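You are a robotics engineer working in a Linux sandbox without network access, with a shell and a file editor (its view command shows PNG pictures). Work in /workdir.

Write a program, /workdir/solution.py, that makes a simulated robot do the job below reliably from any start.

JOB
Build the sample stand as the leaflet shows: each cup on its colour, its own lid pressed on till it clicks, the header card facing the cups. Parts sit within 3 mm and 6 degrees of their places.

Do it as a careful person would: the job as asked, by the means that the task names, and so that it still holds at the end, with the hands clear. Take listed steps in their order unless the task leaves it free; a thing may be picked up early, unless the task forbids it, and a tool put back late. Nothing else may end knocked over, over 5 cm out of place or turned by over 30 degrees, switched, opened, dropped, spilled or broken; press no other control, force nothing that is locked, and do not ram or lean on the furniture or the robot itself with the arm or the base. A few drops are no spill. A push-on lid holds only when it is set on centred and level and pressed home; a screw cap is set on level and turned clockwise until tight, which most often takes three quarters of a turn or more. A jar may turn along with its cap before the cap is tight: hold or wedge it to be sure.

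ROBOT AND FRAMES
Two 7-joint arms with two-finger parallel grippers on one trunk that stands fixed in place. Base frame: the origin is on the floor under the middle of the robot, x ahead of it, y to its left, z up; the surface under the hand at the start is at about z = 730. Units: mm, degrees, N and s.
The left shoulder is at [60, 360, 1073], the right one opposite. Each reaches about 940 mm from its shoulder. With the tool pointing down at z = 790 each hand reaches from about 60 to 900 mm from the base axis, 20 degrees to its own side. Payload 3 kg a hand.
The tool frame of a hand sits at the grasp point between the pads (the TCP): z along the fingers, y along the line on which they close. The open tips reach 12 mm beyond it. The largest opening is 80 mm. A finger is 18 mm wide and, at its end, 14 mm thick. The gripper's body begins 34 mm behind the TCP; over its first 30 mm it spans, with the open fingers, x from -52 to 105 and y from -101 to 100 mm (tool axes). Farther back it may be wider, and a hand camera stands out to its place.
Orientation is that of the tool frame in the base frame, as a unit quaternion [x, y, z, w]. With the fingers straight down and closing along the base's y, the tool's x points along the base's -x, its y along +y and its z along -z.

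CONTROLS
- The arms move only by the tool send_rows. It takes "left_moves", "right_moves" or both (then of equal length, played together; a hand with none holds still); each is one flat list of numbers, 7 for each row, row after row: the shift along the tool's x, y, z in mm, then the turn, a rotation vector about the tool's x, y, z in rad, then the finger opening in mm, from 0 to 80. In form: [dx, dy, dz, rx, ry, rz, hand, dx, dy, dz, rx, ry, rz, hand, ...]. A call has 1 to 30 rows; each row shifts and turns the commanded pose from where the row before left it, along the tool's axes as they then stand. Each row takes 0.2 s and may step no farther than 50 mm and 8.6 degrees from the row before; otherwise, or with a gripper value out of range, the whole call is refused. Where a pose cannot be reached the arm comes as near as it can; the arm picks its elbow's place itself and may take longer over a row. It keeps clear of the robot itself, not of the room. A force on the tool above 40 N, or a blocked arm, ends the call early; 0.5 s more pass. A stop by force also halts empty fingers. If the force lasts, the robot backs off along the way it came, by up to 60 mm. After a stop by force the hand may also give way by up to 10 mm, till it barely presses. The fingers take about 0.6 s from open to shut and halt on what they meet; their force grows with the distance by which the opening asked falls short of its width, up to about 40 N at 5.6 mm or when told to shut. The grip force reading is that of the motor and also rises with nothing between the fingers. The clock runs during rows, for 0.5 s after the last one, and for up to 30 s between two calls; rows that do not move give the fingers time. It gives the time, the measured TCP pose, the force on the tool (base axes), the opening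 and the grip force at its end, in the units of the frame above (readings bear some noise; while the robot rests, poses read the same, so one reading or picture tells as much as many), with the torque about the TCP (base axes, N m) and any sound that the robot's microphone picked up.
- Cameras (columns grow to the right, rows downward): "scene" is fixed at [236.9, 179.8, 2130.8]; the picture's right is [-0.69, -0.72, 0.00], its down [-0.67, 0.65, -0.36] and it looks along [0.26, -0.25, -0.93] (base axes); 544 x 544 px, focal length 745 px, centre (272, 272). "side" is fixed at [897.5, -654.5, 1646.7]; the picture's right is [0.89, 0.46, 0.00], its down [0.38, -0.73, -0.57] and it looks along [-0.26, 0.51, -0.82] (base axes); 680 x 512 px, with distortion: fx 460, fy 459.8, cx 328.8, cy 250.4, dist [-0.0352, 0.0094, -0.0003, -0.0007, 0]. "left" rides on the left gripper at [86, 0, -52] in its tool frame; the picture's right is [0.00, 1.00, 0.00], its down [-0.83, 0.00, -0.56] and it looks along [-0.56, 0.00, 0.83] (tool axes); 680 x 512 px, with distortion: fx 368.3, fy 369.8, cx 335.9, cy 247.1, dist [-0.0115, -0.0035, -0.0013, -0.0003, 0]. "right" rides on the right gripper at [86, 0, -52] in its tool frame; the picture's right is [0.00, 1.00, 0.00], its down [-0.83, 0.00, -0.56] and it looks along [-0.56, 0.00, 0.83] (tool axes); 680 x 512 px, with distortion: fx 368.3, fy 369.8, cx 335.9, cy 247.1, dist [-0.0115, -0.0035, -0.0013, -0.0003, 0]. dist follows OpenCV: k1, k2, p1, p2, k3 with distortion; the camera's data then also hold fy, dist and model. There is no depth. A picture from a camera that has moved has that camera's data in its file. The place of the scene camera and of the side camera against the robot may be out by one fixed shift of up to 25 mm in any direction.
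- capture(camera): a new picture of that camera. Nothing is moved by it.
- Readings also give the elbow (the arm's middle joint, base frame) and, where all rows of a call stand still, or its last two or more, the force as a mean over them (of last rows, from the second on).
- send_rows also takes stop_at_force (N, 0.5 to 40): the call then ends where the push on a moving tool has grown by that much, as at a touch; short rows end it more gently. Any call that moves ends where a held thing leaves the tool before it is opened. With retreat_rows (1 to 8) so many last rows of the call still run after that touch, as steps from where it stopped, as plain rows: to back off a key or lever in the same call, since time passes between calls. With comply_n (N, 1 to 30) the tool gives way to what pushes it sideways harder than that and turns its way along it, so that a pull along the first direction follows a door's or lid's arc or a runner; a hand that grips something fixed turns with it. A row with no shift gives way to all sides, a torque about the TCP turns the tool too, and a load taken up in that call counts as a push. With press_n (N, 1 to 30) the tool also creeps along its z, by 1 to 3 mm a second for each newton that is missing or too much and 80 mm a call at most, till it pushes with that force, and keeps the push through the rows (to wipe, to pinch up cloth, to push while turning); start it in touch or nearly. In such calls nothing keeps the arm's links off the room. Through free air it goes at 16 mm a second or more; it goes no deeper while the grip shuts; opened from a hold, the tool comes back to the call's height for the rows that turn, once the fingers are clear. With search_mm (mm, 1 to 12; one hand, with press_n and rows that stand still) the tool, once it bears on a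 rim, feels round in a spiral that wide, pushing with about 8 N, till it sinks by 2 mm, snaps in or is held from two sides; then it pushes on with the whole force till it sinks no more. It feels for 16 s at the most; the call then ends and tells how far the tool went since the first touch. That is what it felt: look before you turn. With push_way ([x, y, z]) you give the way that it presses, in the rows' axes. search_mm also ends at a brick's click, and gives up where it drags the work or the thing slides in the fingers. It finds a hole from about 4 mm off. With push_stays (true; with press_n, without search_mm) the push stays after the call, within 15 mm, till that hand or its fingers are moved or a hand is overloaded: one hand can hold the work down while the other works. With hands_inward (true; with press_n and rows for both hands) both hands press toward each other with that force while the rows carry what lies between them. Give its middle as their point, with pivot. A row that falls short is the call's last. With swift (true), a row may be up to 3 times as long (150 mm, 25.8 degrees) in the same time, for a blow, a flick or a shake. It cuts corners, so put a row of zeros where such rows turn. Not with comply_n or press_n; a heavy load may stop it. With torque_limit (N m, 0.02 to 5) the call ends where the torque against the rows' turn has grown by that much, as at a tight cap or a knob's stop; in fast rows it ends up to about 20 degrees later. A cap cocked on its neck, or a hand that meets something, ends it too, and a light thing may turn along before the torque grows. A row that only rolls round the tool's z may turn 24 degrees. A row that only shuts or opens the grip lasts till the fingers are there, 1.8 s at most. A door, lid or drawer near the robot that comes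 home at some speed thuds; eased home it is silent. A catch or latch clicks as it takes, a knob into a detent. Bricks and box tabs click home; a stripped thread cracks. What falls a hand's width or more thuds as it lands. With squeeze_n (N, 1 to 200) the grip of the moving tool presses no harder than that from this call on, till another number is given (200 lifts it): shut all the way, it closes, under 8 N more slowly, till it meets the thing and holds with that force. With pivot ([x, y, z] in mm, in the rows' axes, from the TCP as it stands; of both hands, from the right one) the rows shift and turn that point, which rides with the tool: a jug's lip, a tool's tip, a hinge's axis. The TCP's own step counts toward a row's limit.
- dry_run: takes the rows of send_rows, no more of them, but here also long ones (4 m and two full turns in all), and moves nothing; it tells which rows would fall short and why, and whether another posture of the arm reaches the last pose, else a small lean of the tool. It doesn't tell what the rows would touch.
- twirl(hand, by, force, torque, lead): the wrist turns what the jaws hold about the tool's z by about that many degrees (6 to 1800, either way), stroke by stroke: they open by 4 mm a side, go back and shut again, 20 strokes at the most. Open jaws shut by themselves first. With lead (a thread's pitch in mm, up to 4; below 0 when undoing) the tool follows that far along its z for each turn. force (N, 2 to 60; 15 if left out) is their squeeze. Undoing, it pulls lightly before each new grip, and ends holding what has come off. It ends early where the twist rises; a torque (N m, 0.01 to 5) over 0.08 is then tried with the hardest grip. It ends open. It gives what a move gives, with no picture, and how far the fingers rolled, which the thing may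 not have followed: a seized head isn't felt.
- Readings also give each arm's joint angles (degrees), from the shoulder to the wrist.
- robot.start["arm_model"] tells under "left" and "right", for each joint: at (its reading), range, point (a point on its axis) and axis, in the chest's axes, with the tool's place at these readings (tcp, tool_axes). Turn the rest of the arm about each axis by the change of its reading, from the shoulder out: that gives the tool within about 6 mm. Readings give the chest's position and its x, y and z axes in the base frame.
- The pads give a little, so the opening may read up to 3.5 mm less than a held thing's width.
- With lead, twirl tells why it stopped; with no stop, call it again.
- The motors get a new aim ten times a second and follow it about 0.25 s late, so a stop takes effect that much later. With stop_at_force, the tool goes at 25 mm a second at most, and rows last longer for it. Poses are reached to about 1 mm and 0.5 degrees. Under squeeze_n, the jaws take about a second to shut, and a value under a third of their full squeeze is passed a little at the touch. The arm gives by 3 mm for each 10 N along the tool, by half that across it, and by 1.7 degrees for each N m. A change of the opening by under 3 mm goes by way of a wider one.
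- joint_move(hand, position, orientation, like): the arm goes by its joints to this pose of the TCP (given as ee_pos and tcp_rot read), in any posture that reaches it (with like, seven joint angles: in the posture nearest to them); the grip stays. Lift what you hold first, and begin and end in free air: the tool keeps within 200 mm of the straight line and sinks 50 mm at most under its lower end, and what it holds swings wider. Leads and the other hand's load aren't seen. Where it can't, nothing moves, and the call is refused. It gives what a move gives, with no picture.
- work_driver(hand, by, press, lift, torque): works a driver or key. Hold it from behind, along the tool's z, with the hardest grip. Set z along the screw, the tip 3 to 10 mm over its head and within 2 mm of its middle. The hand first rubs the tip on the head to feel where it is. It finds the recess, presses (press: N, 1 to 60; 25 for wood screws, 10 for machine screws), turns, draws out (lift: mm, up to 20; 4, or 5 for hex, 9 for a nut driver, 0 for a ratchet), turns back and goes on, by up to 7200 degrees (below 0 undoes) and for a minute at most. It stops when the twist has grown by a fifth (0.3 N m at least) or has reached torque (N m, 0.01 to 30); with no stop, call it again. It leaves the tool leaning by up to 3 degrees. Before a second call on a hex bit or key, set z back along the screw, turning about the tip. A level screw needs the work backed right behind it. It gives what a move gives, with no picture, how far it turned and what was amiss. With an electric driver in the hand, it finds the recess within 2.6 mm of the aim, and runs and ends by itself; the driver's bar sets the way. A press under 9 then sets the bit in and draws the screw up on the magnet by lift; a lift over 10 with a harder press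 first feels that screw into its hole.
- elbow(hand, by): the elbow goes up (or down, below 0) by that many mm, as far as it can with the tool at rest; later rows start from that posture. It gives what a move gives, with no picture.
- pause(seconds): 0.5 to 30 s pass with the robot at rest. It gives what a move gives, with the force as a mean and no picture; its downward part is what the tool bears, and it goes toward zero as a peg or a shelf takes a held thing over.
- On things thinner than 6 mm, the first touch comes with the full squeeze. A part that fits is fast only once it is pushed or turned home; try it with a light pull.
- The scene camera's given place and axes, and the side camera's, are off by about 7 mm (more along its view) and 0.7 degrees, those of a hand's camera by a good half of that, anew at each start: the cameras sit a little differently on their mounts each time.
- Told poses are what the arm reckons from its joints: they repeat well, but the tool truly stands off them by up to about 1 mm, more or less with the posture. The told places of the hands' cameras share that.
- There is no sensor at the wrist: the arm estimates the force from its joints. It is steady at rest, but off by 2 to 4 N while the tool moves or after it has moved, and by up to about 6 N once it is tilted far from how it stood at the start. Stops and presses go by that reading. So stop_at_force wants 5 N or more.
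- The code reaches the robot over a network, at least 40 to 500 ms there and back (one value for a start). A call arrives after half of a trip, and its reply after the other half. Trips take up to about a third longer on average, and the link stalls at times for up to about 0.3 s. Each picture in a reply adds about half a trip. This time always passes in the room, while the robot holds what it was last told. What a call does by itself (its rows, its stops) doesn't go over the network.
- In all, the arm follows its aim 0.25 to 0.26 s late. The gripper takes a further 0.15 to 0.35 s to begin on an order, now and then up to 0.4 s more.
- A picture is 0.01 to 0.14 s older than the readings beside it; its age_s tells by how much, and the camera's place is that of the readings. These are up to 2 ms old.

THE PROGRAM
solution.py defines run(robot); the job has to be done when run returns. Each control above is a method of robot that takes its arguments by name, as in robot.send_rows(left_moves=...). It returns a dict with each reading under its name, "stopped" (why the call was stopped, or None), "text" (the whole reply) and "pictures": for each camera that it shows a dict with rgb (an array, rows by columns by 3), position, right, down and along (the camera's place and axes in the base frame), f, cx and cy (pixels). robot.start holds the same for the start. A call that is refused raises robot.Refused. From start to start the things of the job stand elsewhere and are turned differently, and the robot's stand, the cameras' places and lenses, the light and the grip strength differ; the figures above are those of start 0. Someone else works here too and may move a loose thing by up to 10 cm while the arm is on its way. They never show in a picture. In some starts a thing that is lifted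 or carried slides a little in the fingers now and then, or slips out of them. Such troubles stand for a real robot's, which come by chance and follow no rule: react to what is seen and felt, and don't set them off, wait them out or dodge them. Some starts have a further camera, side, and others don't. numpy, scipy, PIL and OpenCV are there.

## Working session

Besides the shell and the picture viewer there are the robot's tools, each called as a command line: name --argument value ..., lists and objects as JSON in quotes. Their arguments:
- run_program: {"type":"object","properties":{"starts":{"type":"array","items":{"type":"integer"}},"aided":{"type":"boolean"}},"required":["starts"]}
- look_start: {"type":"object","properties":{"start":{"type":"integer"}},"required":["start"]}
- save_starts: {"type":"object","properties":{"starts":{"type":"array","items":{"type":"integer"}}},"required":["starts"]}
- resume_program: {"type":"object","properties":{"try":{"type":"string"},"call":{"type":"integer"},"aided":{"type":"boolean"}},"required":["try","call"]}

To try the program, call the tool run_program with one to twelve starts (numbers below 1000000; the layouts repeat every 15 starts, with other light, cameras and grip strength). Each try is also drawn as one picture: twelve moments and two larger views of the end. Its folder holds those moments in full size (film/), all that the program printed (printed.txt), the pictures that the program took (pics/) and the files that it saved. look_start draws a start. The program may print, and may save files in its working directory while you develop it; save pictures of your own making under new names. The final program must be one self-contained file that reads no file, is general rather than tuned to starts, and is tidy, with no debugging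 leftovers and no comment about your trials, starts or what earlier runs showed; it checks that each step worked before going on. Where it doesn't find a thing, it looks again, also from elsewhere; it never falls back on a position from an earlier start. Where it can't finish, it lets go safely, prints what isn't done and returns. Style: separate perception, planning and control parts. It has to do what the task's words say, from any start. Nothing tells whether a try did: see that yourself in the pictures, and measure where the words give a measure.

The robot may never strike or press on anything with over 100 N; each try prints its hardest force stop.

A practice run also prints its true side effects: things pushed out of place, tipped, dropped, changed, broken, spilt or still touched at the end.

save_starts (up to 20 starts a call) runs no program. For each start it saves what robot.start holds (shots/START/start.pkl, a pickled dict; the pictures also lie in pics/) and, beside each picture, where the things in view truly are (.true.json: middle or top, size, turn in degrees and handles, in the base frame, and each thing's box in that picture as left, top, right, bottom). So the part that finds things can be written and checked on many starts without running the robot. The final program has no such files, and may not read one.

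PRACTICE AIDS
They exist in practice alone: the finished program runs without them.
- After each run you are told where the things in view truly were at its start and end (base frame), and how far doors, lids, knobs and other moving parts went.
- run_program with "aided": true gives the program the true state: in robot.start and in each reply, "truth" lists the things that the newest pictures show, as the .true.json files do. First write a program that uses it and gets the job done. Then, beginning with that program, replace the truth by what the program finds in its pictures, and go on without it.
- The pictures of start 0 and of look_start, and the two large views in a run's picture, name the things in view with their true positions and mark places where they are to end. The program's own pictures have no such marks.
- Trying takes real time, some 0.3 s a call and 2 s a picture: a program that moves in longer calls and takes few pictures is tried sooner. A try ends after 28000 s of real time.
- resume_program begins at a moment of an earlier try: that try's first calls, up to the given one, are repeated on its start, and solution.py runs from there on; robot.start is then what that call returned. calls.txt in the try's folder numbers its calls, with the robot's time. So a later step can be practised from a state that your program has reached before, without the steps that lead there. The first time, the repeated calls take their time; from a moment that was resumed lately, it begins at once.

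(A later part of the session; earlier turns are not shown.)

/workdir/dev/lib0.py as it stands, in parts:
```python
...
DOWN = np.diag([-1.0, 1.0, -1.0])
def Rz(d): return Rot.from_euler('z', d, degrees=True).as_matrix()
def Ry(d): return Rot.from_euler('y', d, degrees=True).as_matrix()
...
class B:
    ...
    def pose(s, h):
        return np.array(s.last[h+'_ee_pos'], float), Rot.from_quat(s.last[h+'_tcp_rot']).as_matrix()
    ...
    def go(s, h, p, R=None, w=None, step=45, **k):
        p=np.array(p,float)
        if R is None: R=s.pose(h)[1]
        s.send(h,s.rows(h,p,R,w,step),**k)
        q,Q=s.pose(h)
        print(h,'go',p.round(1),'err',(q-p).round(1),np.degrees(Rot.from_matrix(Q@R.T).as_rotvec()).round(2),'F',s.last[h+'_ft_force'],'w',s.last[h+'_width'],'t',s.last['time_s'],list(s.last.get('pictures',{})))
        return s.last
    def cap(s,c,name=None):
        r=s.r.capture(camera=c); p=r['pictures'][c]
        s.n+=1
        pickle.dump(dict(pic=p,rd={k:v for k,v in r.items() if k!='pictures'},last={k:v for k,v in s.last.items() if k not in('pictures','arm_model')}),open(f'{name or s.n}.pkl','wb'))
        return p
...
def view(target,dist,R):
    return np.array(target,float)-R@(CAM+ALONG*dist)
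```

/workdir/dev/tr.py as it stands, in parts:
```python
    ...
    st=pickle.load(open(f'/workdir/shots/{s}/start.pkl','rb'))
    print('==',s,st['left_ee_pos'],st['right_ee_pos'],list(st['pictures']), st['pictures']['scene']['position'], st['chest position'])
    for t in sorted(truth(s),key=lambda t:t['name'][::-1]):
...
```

View /workdir/dev/a.png

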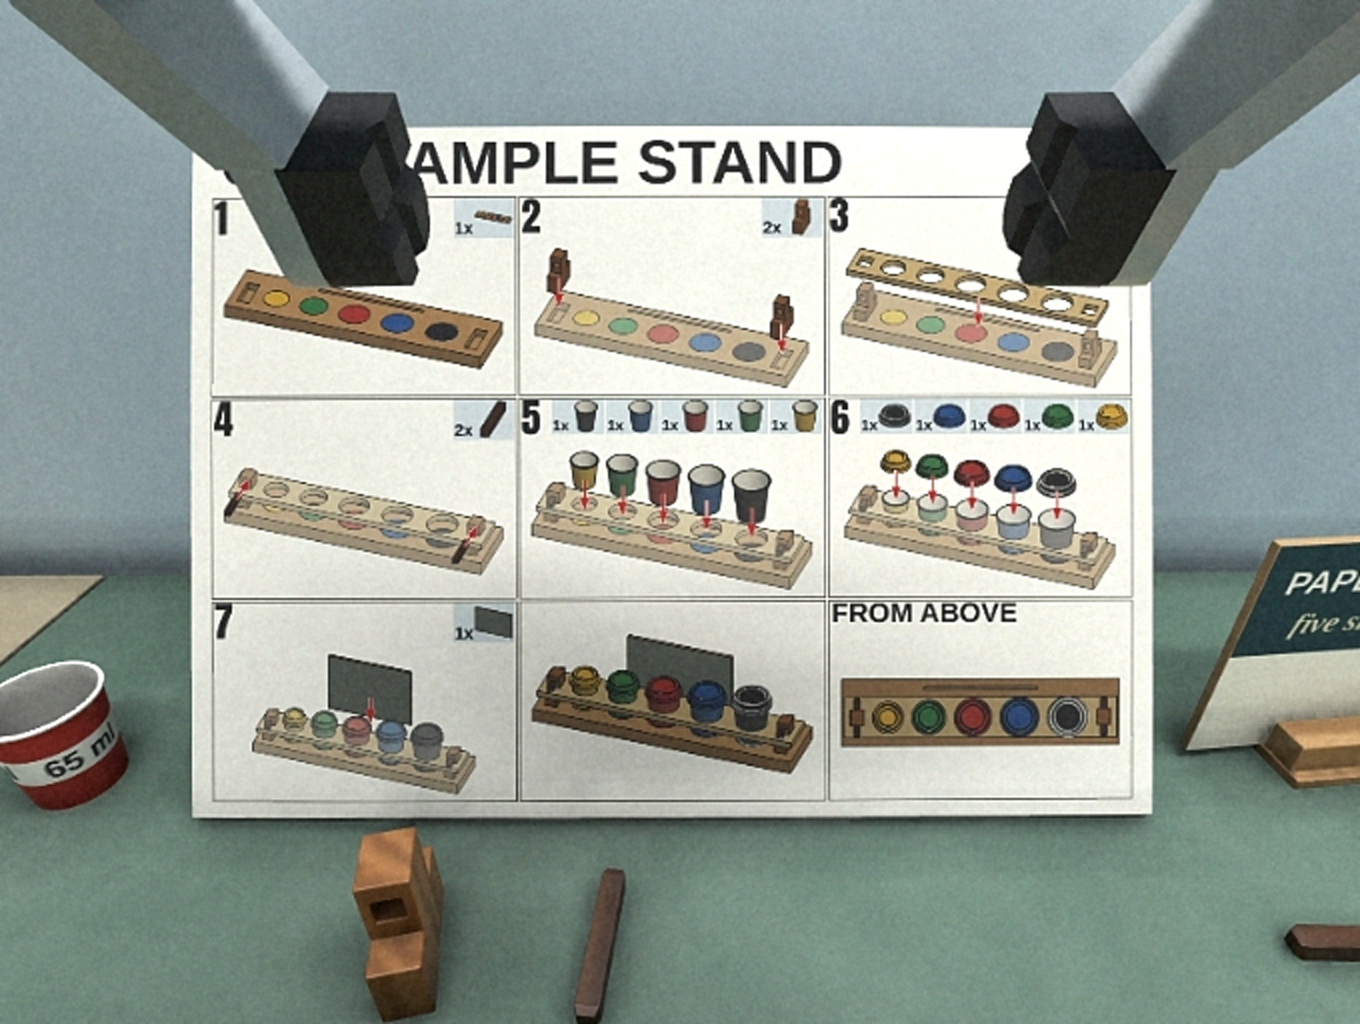

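View /workdir/dev/b.png

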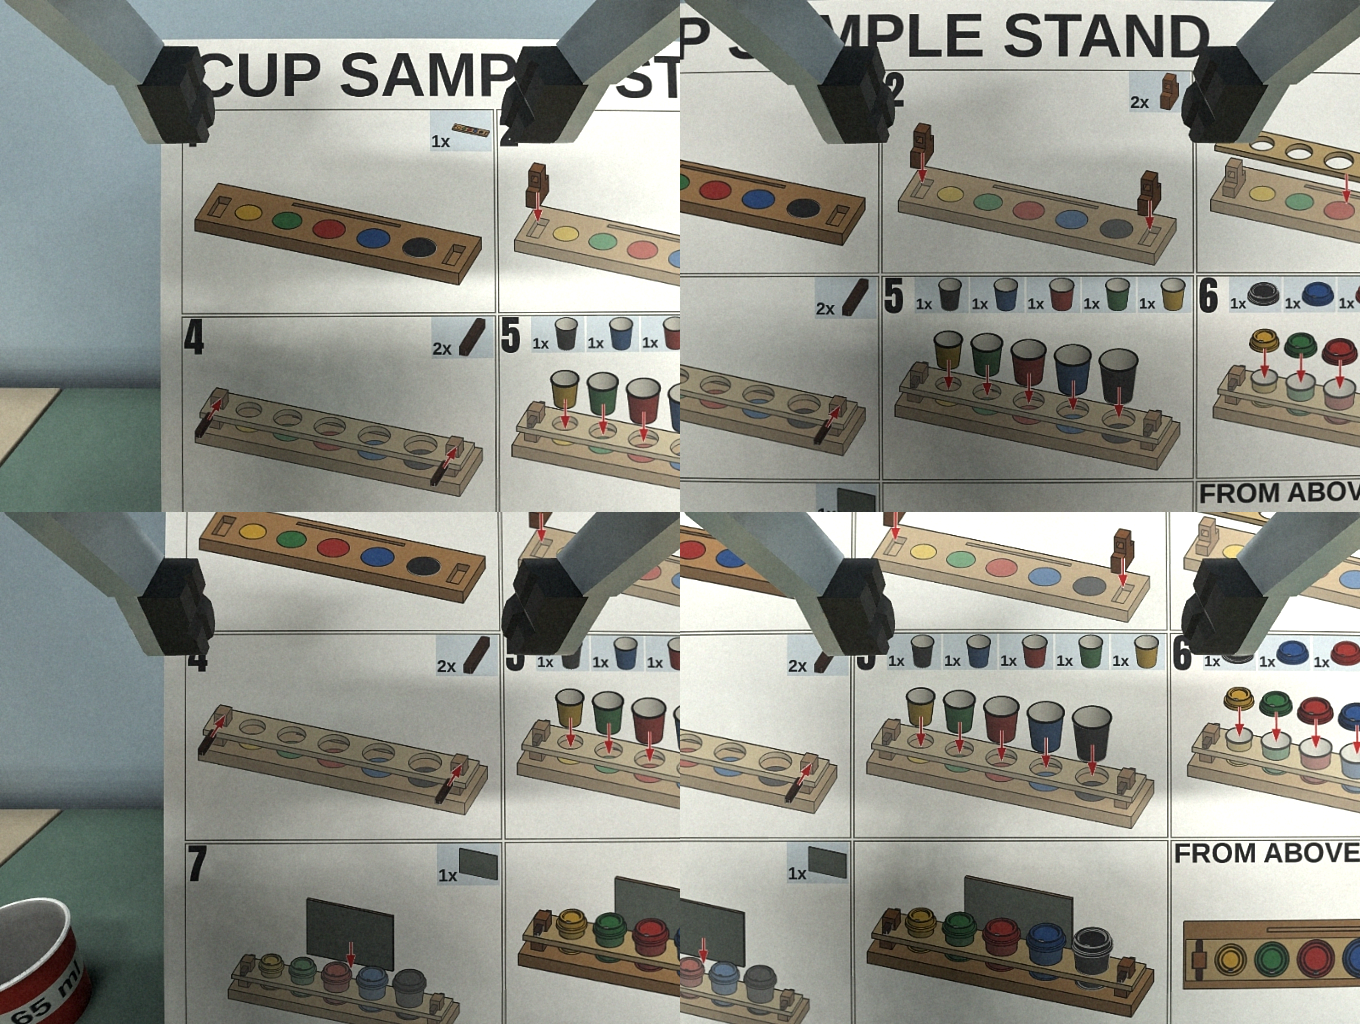

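View /workdir/dev/c.png

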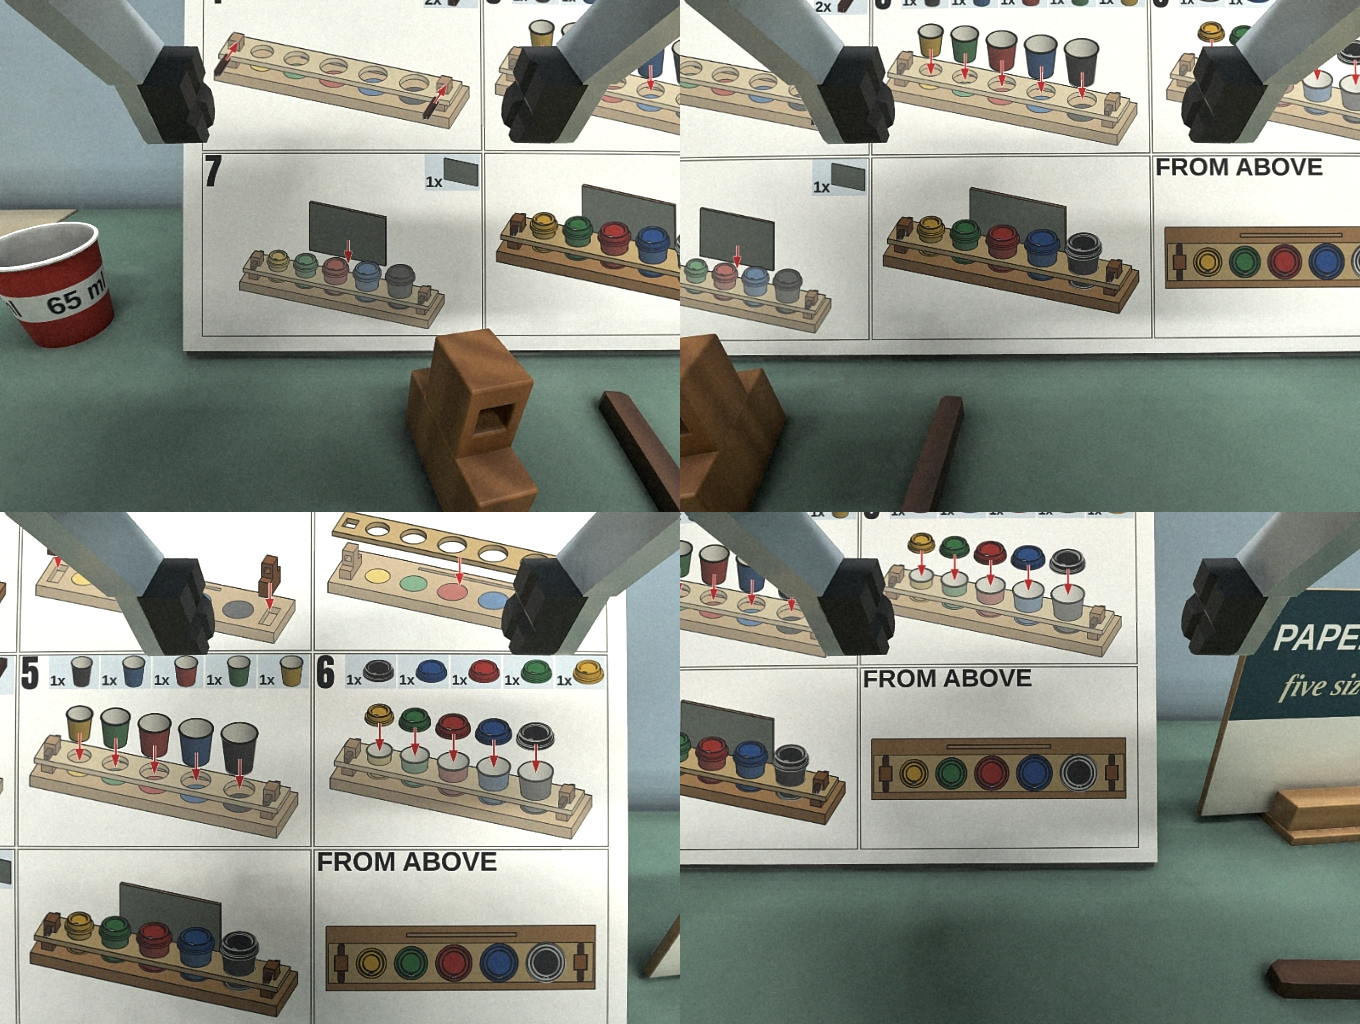

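```bash
cd /workdir; cat dev/lib0.py > solution.py; cat >> solution.py <<'E'
def run(robot):
    b=B(robot)
    def goy(h,p,yaw,lean=0):
        R=Rz(yaw)@Ry(-lean)@DOWN
        R0=b.pose(h)[1]; y0=np.degrees(np.arctan2(-R0[0,1],R0[1,1]))
        if h=='left' and y0>110: y0-=360
        if h=='right' and y0<-110: y0+=360
        if abs(yaw-y0)>120:
            b.go(h,(np.array(p)+b.pose(h)[0])/2,Rz((yaw+y0)/2)@DOWN)
        b.go(h,p,R)
    def shot(h,name,p,yaw,lean=0):
        goy(h,p,yaw,lean); b.cap(h,name)
    b.go('right',[450,-450,1050],DOWN)
    L='left'
    shot(L,'base_l0',[585,150,850],0)
    shot(L,'base_l1',[585,150,850],-90)
    shot(L,'base_l2',[585,150,850],-175)
    shot(L,'base_l3',[585,15,930],-175)
    shot(L,'base_l4',[585,15,930],-90)
    shot(L,'base_l5',[585,15,930],0)
    shot(L,'base_l6',[585,60,930],60)
    shot(L,'base_l7',[600,15,830],0)
    shot(L,'base_l8',[560,150,830],0,30)
    shot(L,'shelf_l0',[703,110,830],0)
    shot(L,'shelf_l1',[703,0,860],0)
    shot(L,'cupy_0',[645,269,840],0)
    shot(L,'up_0',[658,367,830],0)
    shot(L,'up_1',[658,367,830],-45)
    shot(L,'up_2',[658,367,830],-85)
    shot(L,'up_3',[620,370,830],10,30)
    shot(L,'up_4',[658,367,830],60)
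    shot(L,'cupk_0',[545,422,850],0)
    shot(L,'cupb_0',[462,263,850],0)
    shot(L,'cupg_0',[431,-6,840],0)
    shot(L,'cupg_1',[400,-6,830],0,25)
    goy(L,[450,400,1050],0)
    L='right'
    shot(L,'base_r0',[585,-120,850],0)
    shot(L,'base_r1',[585,-120,850],90)
    shot(L,'base_r2',[585,-120,850],175)
    shot(L,'base_r3',[585,-15,930],175)
    shot(L,'base_r4',[585,-15,930],90)
    shot(L,'base_r5',[585,-15,930],0)
    shot(L,'shelf_r0',[703,-150,830],0)
    shot(L,'peg_0',[775,-195,790],0)
    shot(L,'lidg_0',[747,-324,790],0)
    shot(L,'card_0',[790,-270,850],0,20)
    shot(L,'card_1',[790,-350,880],45,10)
    shot(L,'card_2',[800,-380,900],75,0)
    shot(L,'lidb_0',[630,-346,790],0)
    shot(L,'lidb_1',[590,-346,800],0,30)
    shot(L,'lidk_0',[595,-240,790],0)
    shot(L,'lidy_0',[459,-282,790],0)
    shot(L,'lidr_0',[428,-196,790],0)
    # hand pictures
    goy('right',[560,-200,1000],0)
    R=Rz(-90)@Ry(-56)@DOWN
    goy('left',[560,150,1080],-90,0)
    b.go('left',view([560,-200,1080],380,R),R); b.cap('left','hand0')
    goy('right',[560,-200,1000],90); b.cap('left','hand1')
    goy('right',[560,-200,1000],0)
    b.go('right',[560,-200,1000],w=0);b.go('right',[560,-200,1000],w=0); b.cap('right','closed')
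    b.go('left',view([560,-200,1020],230,R),R); b.cap('left','hand2')
    goy('right',[560,-220,1000],90); b.cap('left','hand3')
E
```

```text
(no output)
```

run_program --starts '[8]'

```text
start 8: the program ran to its end; ended at 122 s after 92 calls; force stops 0; side effects: none; picture: runs/004_start8/film.png
truly, at the start (base frame, mm): sample stand base middle [589.0, 15.0, 741.0], turned -90.0 degrees; holed shelf middle [703.0, -22.0, 734.0], turned -90.0 degrees; wooden upright middle [781.0, 161.0, 758.0], turned -78.0 degrees; dark cross peg middle [782.0, 91.0, 734.0], turned -96.0 degrees; wooden upright middle [658.0, 367.0, 758.0], turned 100.0 degrees; dark cross peg middle [778.0, -195.0, 734.0], turned 178.0 degrees; header card middle [881.0, -260.0, 793.0], turned -85.0 degrees; yellow sample cup middle [645.0, 269.0, 751.0], turned -175.0 degrees; green sample cup middle [431.0, -6.0, 753.0], turned 155.0 degrees; red sample cup middle [863.0, 345.0, 755.0], turned -24.0 degrees; blue sample cup middle [462.0, 263.0, 758.0], turned -75.0 degrees; black sample cup middle [545.0, 422.0, 762.0], turned -43.0 degrees; yellow cup lid middle [459.0, -282.0, 737.0], turned -125.0 degrees; green cup lid middle [747.0, -324.0, 737.0], turned 67.0 degrees; red cup lid middle [428.0, -196.0, 737.0], turned -117.0 degrees; blue cup lid middle [630.0, -346.0, 737.0], turned 89.0 degrees
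truly, at the end (base frame, mm): sample stand base middle [589.0, 15.0, 741.0], turned -90.0 degrees; holed shelf middle [703.0, -22.0, 734.0], turned -90.0 degrees; wooden upright middle [781.0, 161.0, 758.0], turned -78.0 degrees; dark cross peg middle [782.0, 91.0, 734.0], turned -96.0 degrees; wooden upright middle [658.0, 367.0, 758.0], turned 100.0 degrees; dark cross peg middle [778.0, -195.0, 734.0], turned 178.0 degrees; header card middle [881.0, -260.0, 793.0], turned -85.0 degrees; yellow sample cup middle [645.0, 269.0, 751.0], turned -175.0 degrees; green sample cup middle [431.0, -6.0, 753.0], turned 155.0 degrees; red sample cup middle [863.0, 345.0, 755.0], turned -24.0 degrees; blue sample cup middle [462.0, 263.0, 758.0], turned -75.0 degrees; black sample cup middle [545.0, 422.0, 762.0], turned -43.0 degrees; yellow cup lid middle [459.0, -282.0, 737.0], turned -125.0 degrees; green cup lid middle [747.0, -324.0, 737.0], turned 67.0 degrees; red cup lid middle [428.0, -196.0, 737.0], turned -117.0 degrees; blue cup lid middle [630.0, -346.0, 737.0], turned 89.0 degrees
.4] [ 0.34 -0.13  0.19] F [-1.0, -0.1, 0.9] w 80.1 t 68.3 []
right go [585. -15. 930.] err [ 0.4 -0.7 -0.3] [-0.21  0.47 -0.04] F [-1.0, 0.0, 0.7] w 80.1 t 70.0 []
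right go [585. -15. 930.] err [ 0.3  0.6 -0.1] [-0.   -0.32 -0.32] F [-0.7, -0.8, -0.5] w 80.1 t 73.2 []
right go [585. -15. 930.] err [-0.5 -0.3 -0.3] [ 0.11 -0.11  0.34] F [-2.2, -0.1, -0.3] w 80.1 t 76.7 []
right go [ 703. -150.  830.] err [ 0.2  0.3 -0.5] [0.11 0.23 0.11] F [-2.0, -0.7, 0.0] w 80.1 t 78.8 []
right go [ 775. -195.  790.] err [ 0.2 -1.   0.7] [0.11 0.23 0.  ] F [-1.0, -0.8, 0.9] w 80.1 t 80.5 []
right go [ 747. -324.  790.] err [-1.2  0.8  0.7] [-0.11 -0.34 -0.23] F [-1.3, -0.6, -0.6] w 80.1 t 82.1 []
right go [ 790. -270.  850.] err [ 0.4  0.1 -0.4] [-0.32 -0.15 -0.17] F [-1.6, 0.7, 1.2] w 80.1 t 83.8 []
right go [ 790. -350.  880.] err [ 0.9 -0.6 -0.4] [0.39 0.09 0.38] F [-1.1, 0.1, 0.2] w 80.1 t 86.1 []
right go [ 800. -380.  900.] err [-0.2  0.   0.3] [-0.07  0.09 -0.11] F [-0.3, 0.1, 0.0] w 80.1 t 88.0 []
right go [ 630. -346.  790.] err [-0.4 -0.7 -0.8] [-0.23  0.11 -0.34] F [-1.6, -0.9, -0.2] w 80.1 t 91.0 []
right go [ 590. -346.  800.] err [0.2 0.1 0.6] [ 0.43 -0.13  0.59] F [-0.9, 0.4, 0.2] w 80.1 t 92.9 []
right go [ 595. -240.  790.] err [ 0.6  0.7 -0.3] [-0.34 -0.11 -0.23] F [-1.0, -0.9, 0.5] w 80.1 t 94.8 []
right go [ 459. -282.  790.] err [-0.1 -0.1 -0.4] [-0.11  0.   -0.23] F [-0.8, -0.6, 0.0] w 80.1 t 96.6 []
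right go [ 428. -196.  790.] err [-0.2 -0.7  0.1] [0.23 0.23 0.11] F [-2.5, 0.1, 0.6] w 80.1 t 98.3 []
right go [ 560. -200. 1000.] err [-0.1  0.9  0.9] [-0.11  0.11  0.34] F [-1.1, -1.7, 0.1] w 80.1 t 100.7 []
left go [ 560.  150. 1080.] err [-0.4 -0.2  1.5] [-0.08 -0.24 -0.32] F [0.7, -0.1, 0.0] w 80.1 t 103.8 []
left go [ 560.    88.8 1120.5] err [-0.3 -0.2  0.3] [0.01 0.11 0.21] F [-0.6, -1.6, 0.6] w 80.1 t 106.0 []
right go [ 560. -200. 1000.] err [ 0.3  0.2 -0.3] [ 0.24 -0.08  0.  ] F [-1.4, -1.3, -0.5] w 80.1 t 109.5 []
right go [ 560. -200. 1000.] err [ 0.4 -0.2  0.2] [-0.34  0.   -0.57] F [-1.3, -0.6, -0.4] w 80.1 t 112.9 []
right go [ 560. -200. 1000.] err [-0.3  0.5 -1.2] [-0.   -0.23  0.12] F [-1.4, -1.1, -0.1] w 0.0 t 114.7 []
right go [ 560. -200. 1000.] err [-0.4 -0.3  0.1] [-0.   -0.11  0.  ] F [-1.3, -0.9, 0.6] w 0.0 t 115.6 []
left go [ 560.   -61.2 1061.2] err [ 0.2  0.3 -0.6] [-0.1  -0.07  0.04] F [0.4, -1.1, -0.2] w 80.1 t 117.5 []
right go [ 560. -220. 1000.] err [ 0.   0.1 -0.7] [0.32 0.32 0.32] F [0.0, -1.3, 0.1] w 0.0 t 121.1 []
```

```bash
cd /workdir; cat > dev/mos.py <<'E'
import sys,pickle,cv2,numpy as np
def load(run,n): return pickle.load(open(f'/workdir/runs/{run}/{n}.pkl','rb'))
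def bright(im):
    im=im.astype(float); g=200/np.percentile(im,97); return np.clip(255*(im*max(g,1)/255)**0.8,0,255).astype(np.uint8)
def mosaic(ims,cols,out):
    while len(ims)%cols: ims.append(np.zeros_like(ims[0]))
    cv2.imwrite(out,np.vstack([np.hstack(ims[i:i+cols]) for i in range(0,len(ims),cols)])[...,::-1])
if __name__=='__main__':
    run=sys.argv[1]; out=sys.argv[2]
    mosaic([bright(load(run,n)['pic']['rgb']) for n in sys.argv[3:]],2,out)
E
python3 dev/mos.py 004_start8 dev/a.png base_l0 base_l1 base_l7 shelf_l0; python3 dev/mos.py 004_start8 dev/b.png up_0 up_2 up_3 peg_0;  python3 dev/mos.py 004_start8 dev/c.png card_0 card_2 lidb_1 cupg_1; python3 dev/mos.py 004_start8 dev/d.png hand0 hand1 hand2 closed
```

```text
(no output)
```

View /workdir/dev/a.png

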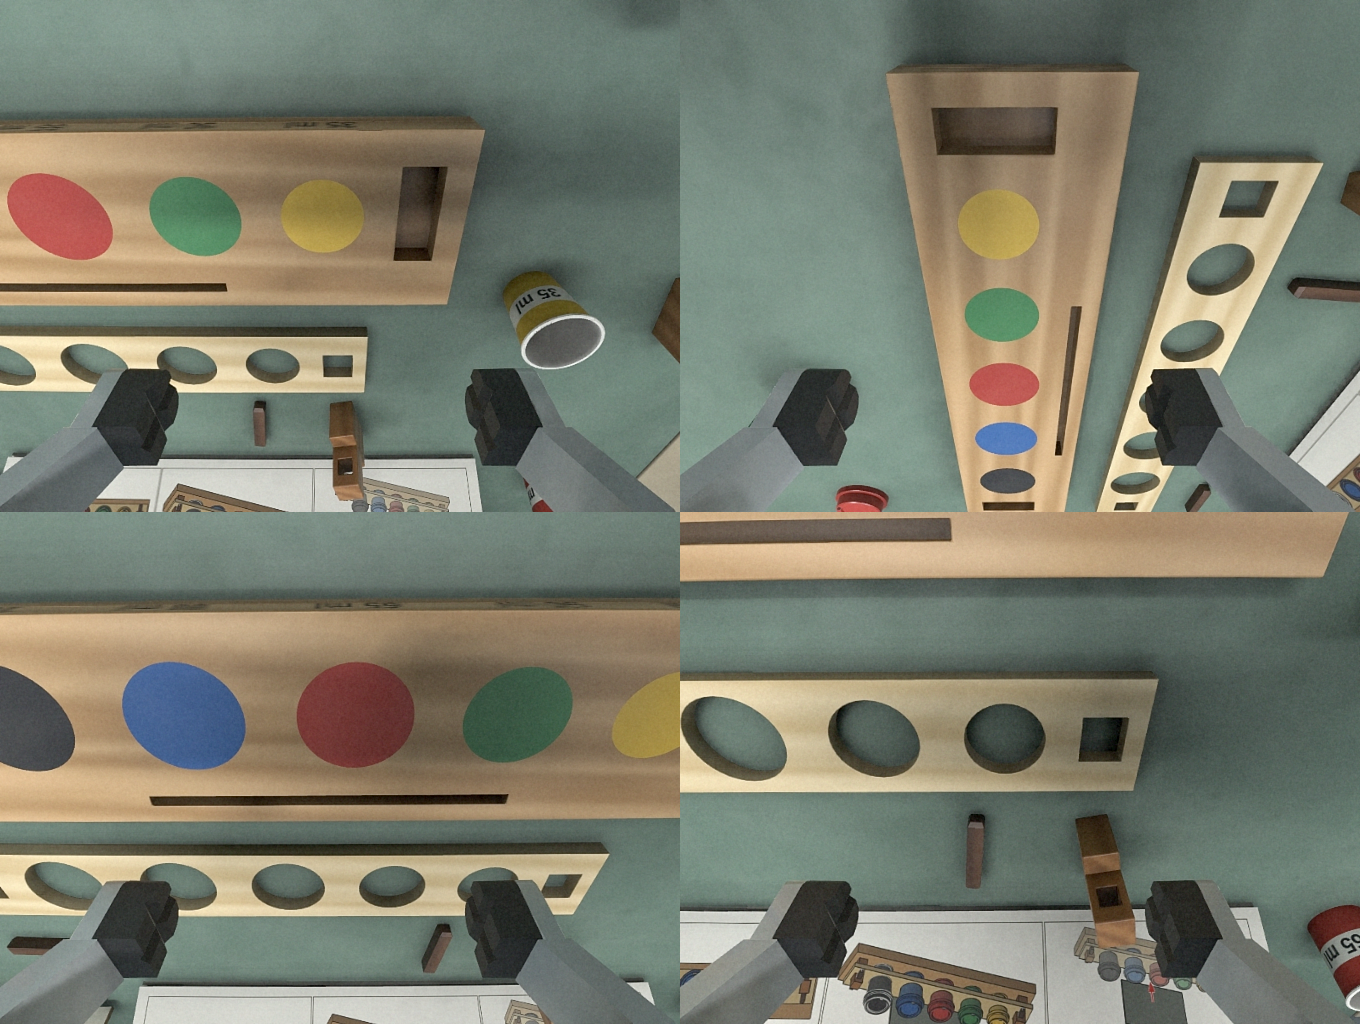

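View /workdir/dev/b.png

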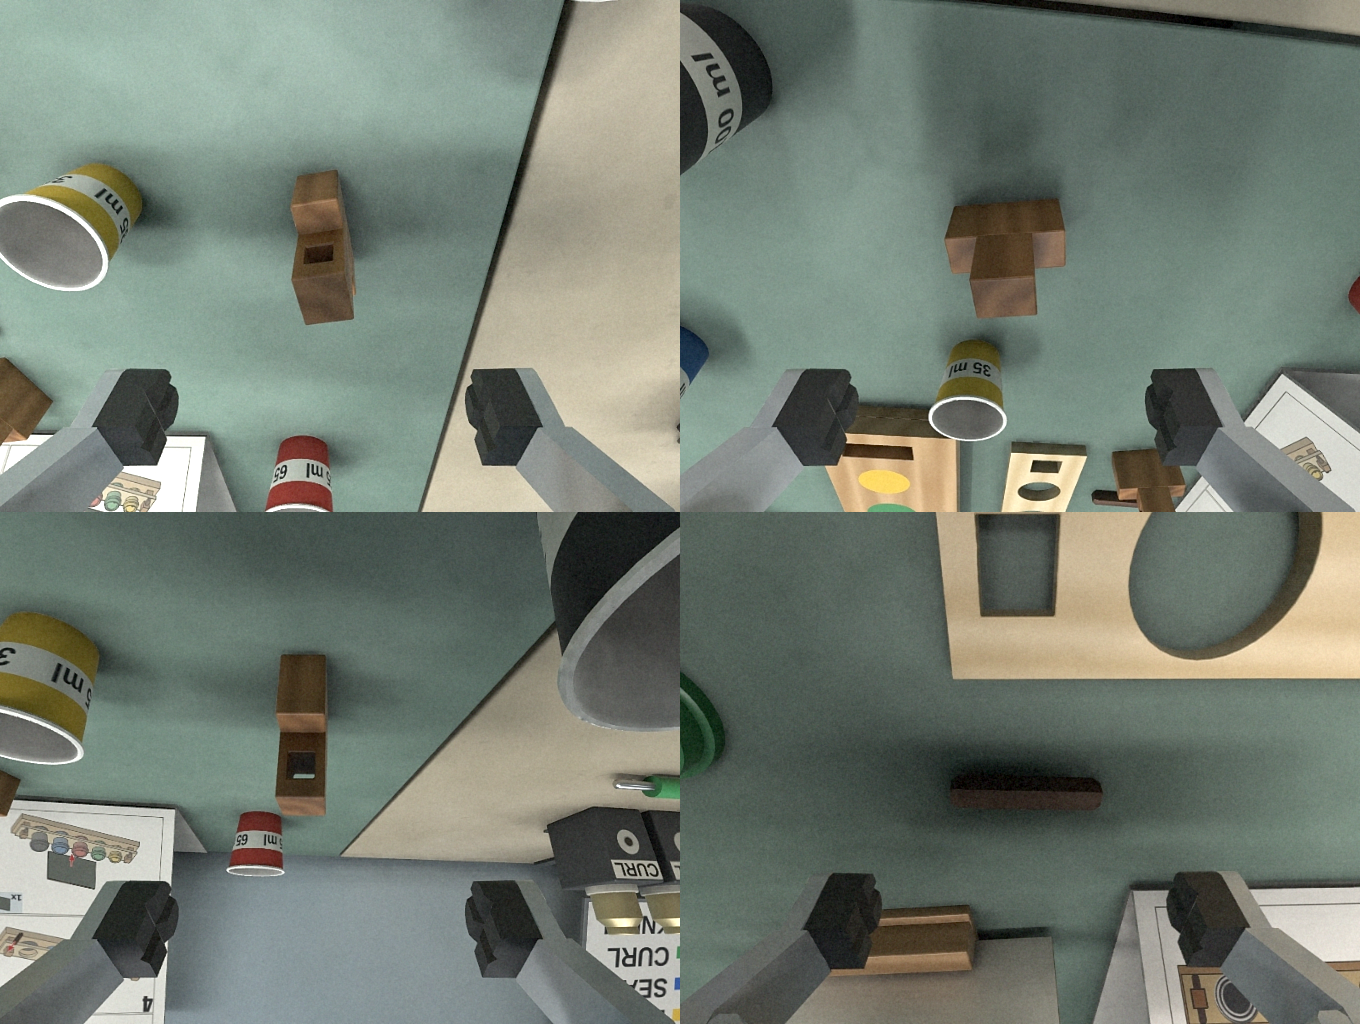

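View /workdir/dev/c.png

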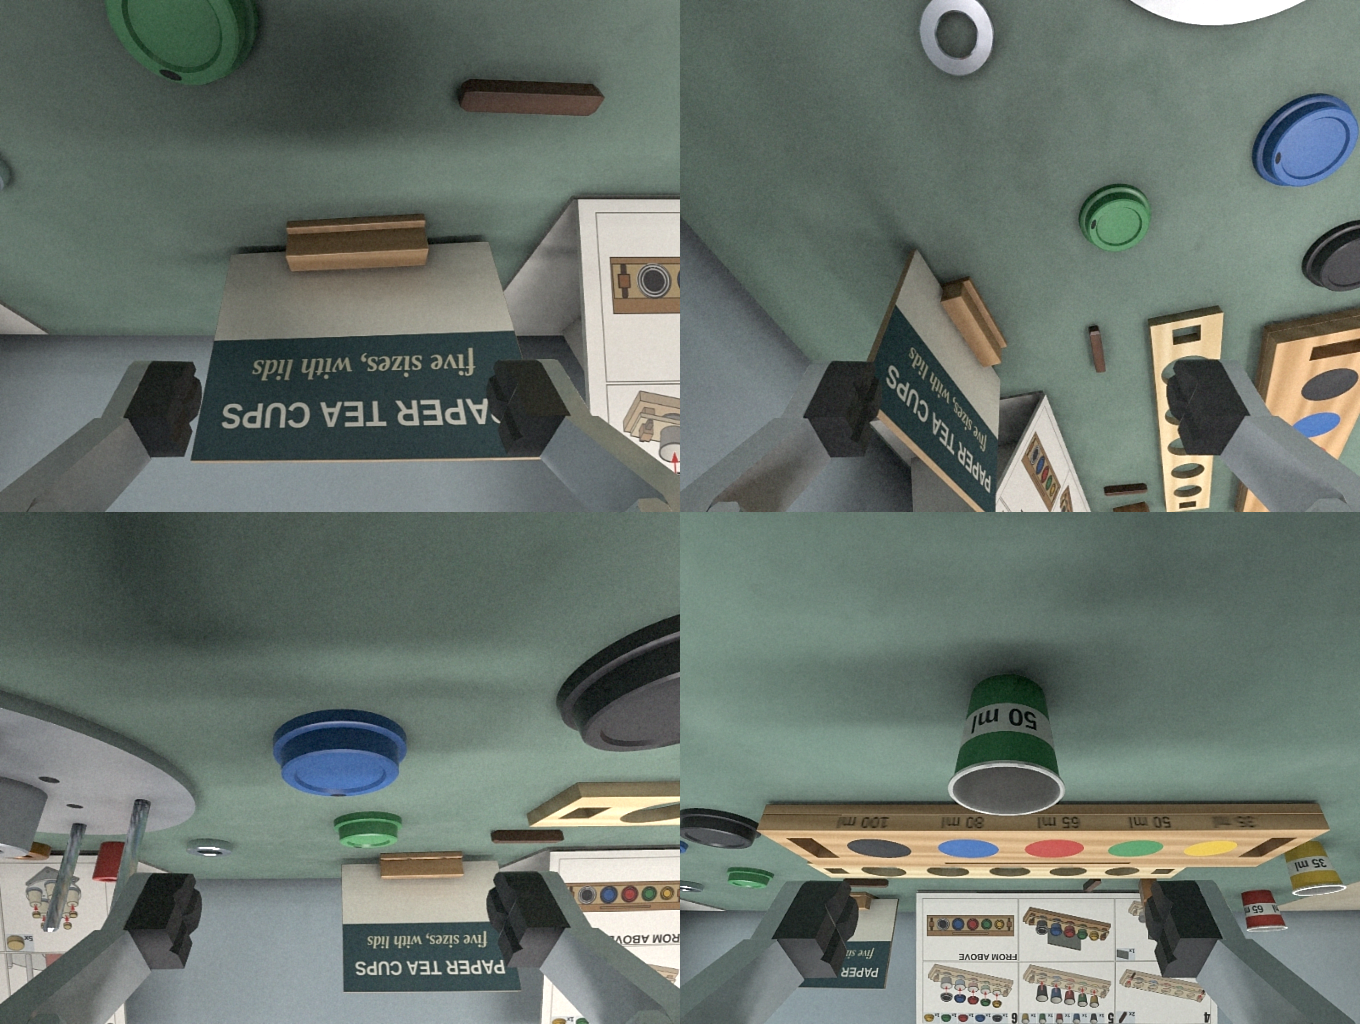

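View /workdir/dev/d.png

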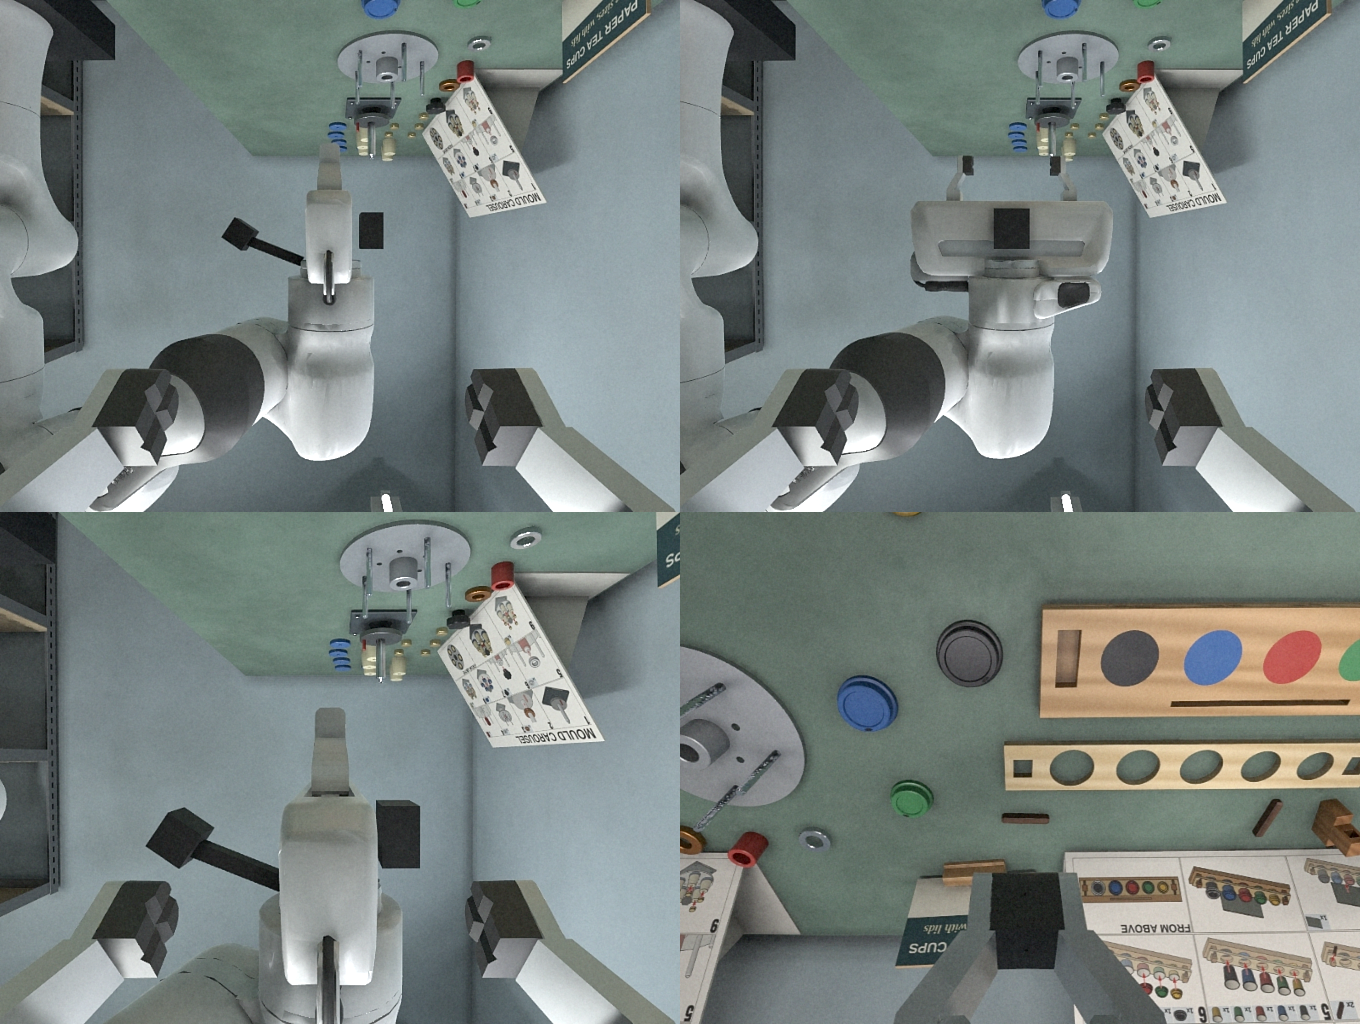

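```bash
cd /workdir; cat > dev/rect.py <<'E'
import sys,pickle,cv2,numpy as np
from mos import *
def proj(p,X):
    R=np.array([p['right'],p['down'],p['along']]); c=(X-p['position'])@R.T
    x,y=c[...,0]/c[...,2],c[...,1]/c[...,2]
    k1,k2,p1,p2,k3=p.get('dist',np.zeros(5)); r2=x*x+y*y; s=1+k1*r2+k2*r2**2+k3*r2**3
    xd=x*s+2*p1*x*y+p2*(r2+2*x*x); yd=y*s+p1*(r2+2*y*y)+2*p2*x*y
    return np.stack([p['f']*xd+p['cx'],p.get('fy',p['f'])*yd+p['cy']],-1)
def rect(p,o,a,b,ur,vr,s,grid=10):
    u=np.arange(ur[0],ur[1],1/s); v=np.arange(vr[1],vr[0],-1/s)
    X=np.array(o,float)+u[None,:,None]*np.array(a,float)+v[:,None,None]*np.array(b,float)
    q=proj(p,X).astype(np.float32)
    im=cv2.remap(bright(p['rgb']),q[...,0],q[...,1],cv2.INTER_CUBIC)
    ov=im.copy()
    for g in range(int(np.ceil(ur[0]/grid))*grid,int(ur[1]),grid):
        x=int((g-ur[0])*s); cv2.line(ov,(x,0),(x,im.shape[0]),(255,255,255),1)
    for g in range(int(np.ceil(vr[0]/grid))*grid,int(vr[1]),grid):
        y=int((vr[1]-g)*s); cv2.line(ov,(0,y),(im.shape[1],y),(255,255,255),1)
    im=cv2.addWeighted(im,.75,ov,.25,0)
    for g in range(int(np.ceil(ur[0]/grid/2))*grid*2,int(ur[1]),grid*2):
        cv2.putText(im,str(g),(int((g-ur[0])*s),10),0,.35,(255,255,0))
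    for g in range(int(np.ceil(vr[0]/grid))*grid,int(vr[1]),grid):
        cv2.putText(im,str(g),(0,int((vr[1]-g)*s)),0,.35,(255,255,0))
    return im
E
cd dev; python3 - <<'E'
from rect import *
r='004_start8'
a=rect(load(r,'base_l5')['pic'],[589,15,752],[0,-1,0],[1,0,0],(-210,210),(-60,60),3.5)
b=rect(load(r,'base_r5')['pic'],[703,-22,739],[0,-1,0],[1,0,0],(-210,210),(-40,40),3.5)
def ax(y): return np.array([np.cos(np.radians(y)),np.sin(np.radians(y)),0])
X,Y=ax(100),ax(190)
c=rect(load(r,'up_2')['pic'],np.array([658,367,730])+9*X,Y,[0,0,1],(-35,35),(-5,65),7,5)
d=rect(load(r,'up_3')['pic'],np.array([658,367,730])+11*Y,X,[0,0,1],(-35,35),(-5,65),7,5)
e=rect(load(r,'lidb_1')['pic'],np.array([630,-346,730]),[0,-1,0],[0,0,1],(-35,35),(-25,45),7,5)
mosaic([np.vstack([a,b,np.hstack([c,d,e])[:,:a.shape[1]]])],1,'a.png')
p=load(r,'closed')['pic']['rgb'];q=load(r,'lidy_0')['pic']['rgb']
mosaic([cv2.resize(bright(x),None,fx=3,fy=3,interpolation=cv2.INTER_CUBIC) for x in (q[340:,:240],q[340:,440:],p[340:,220:460],load(r,'hand1')['pic']['rgb'][130:302,215:455])],2,'b.png')
E
```

```text
(no output)
```

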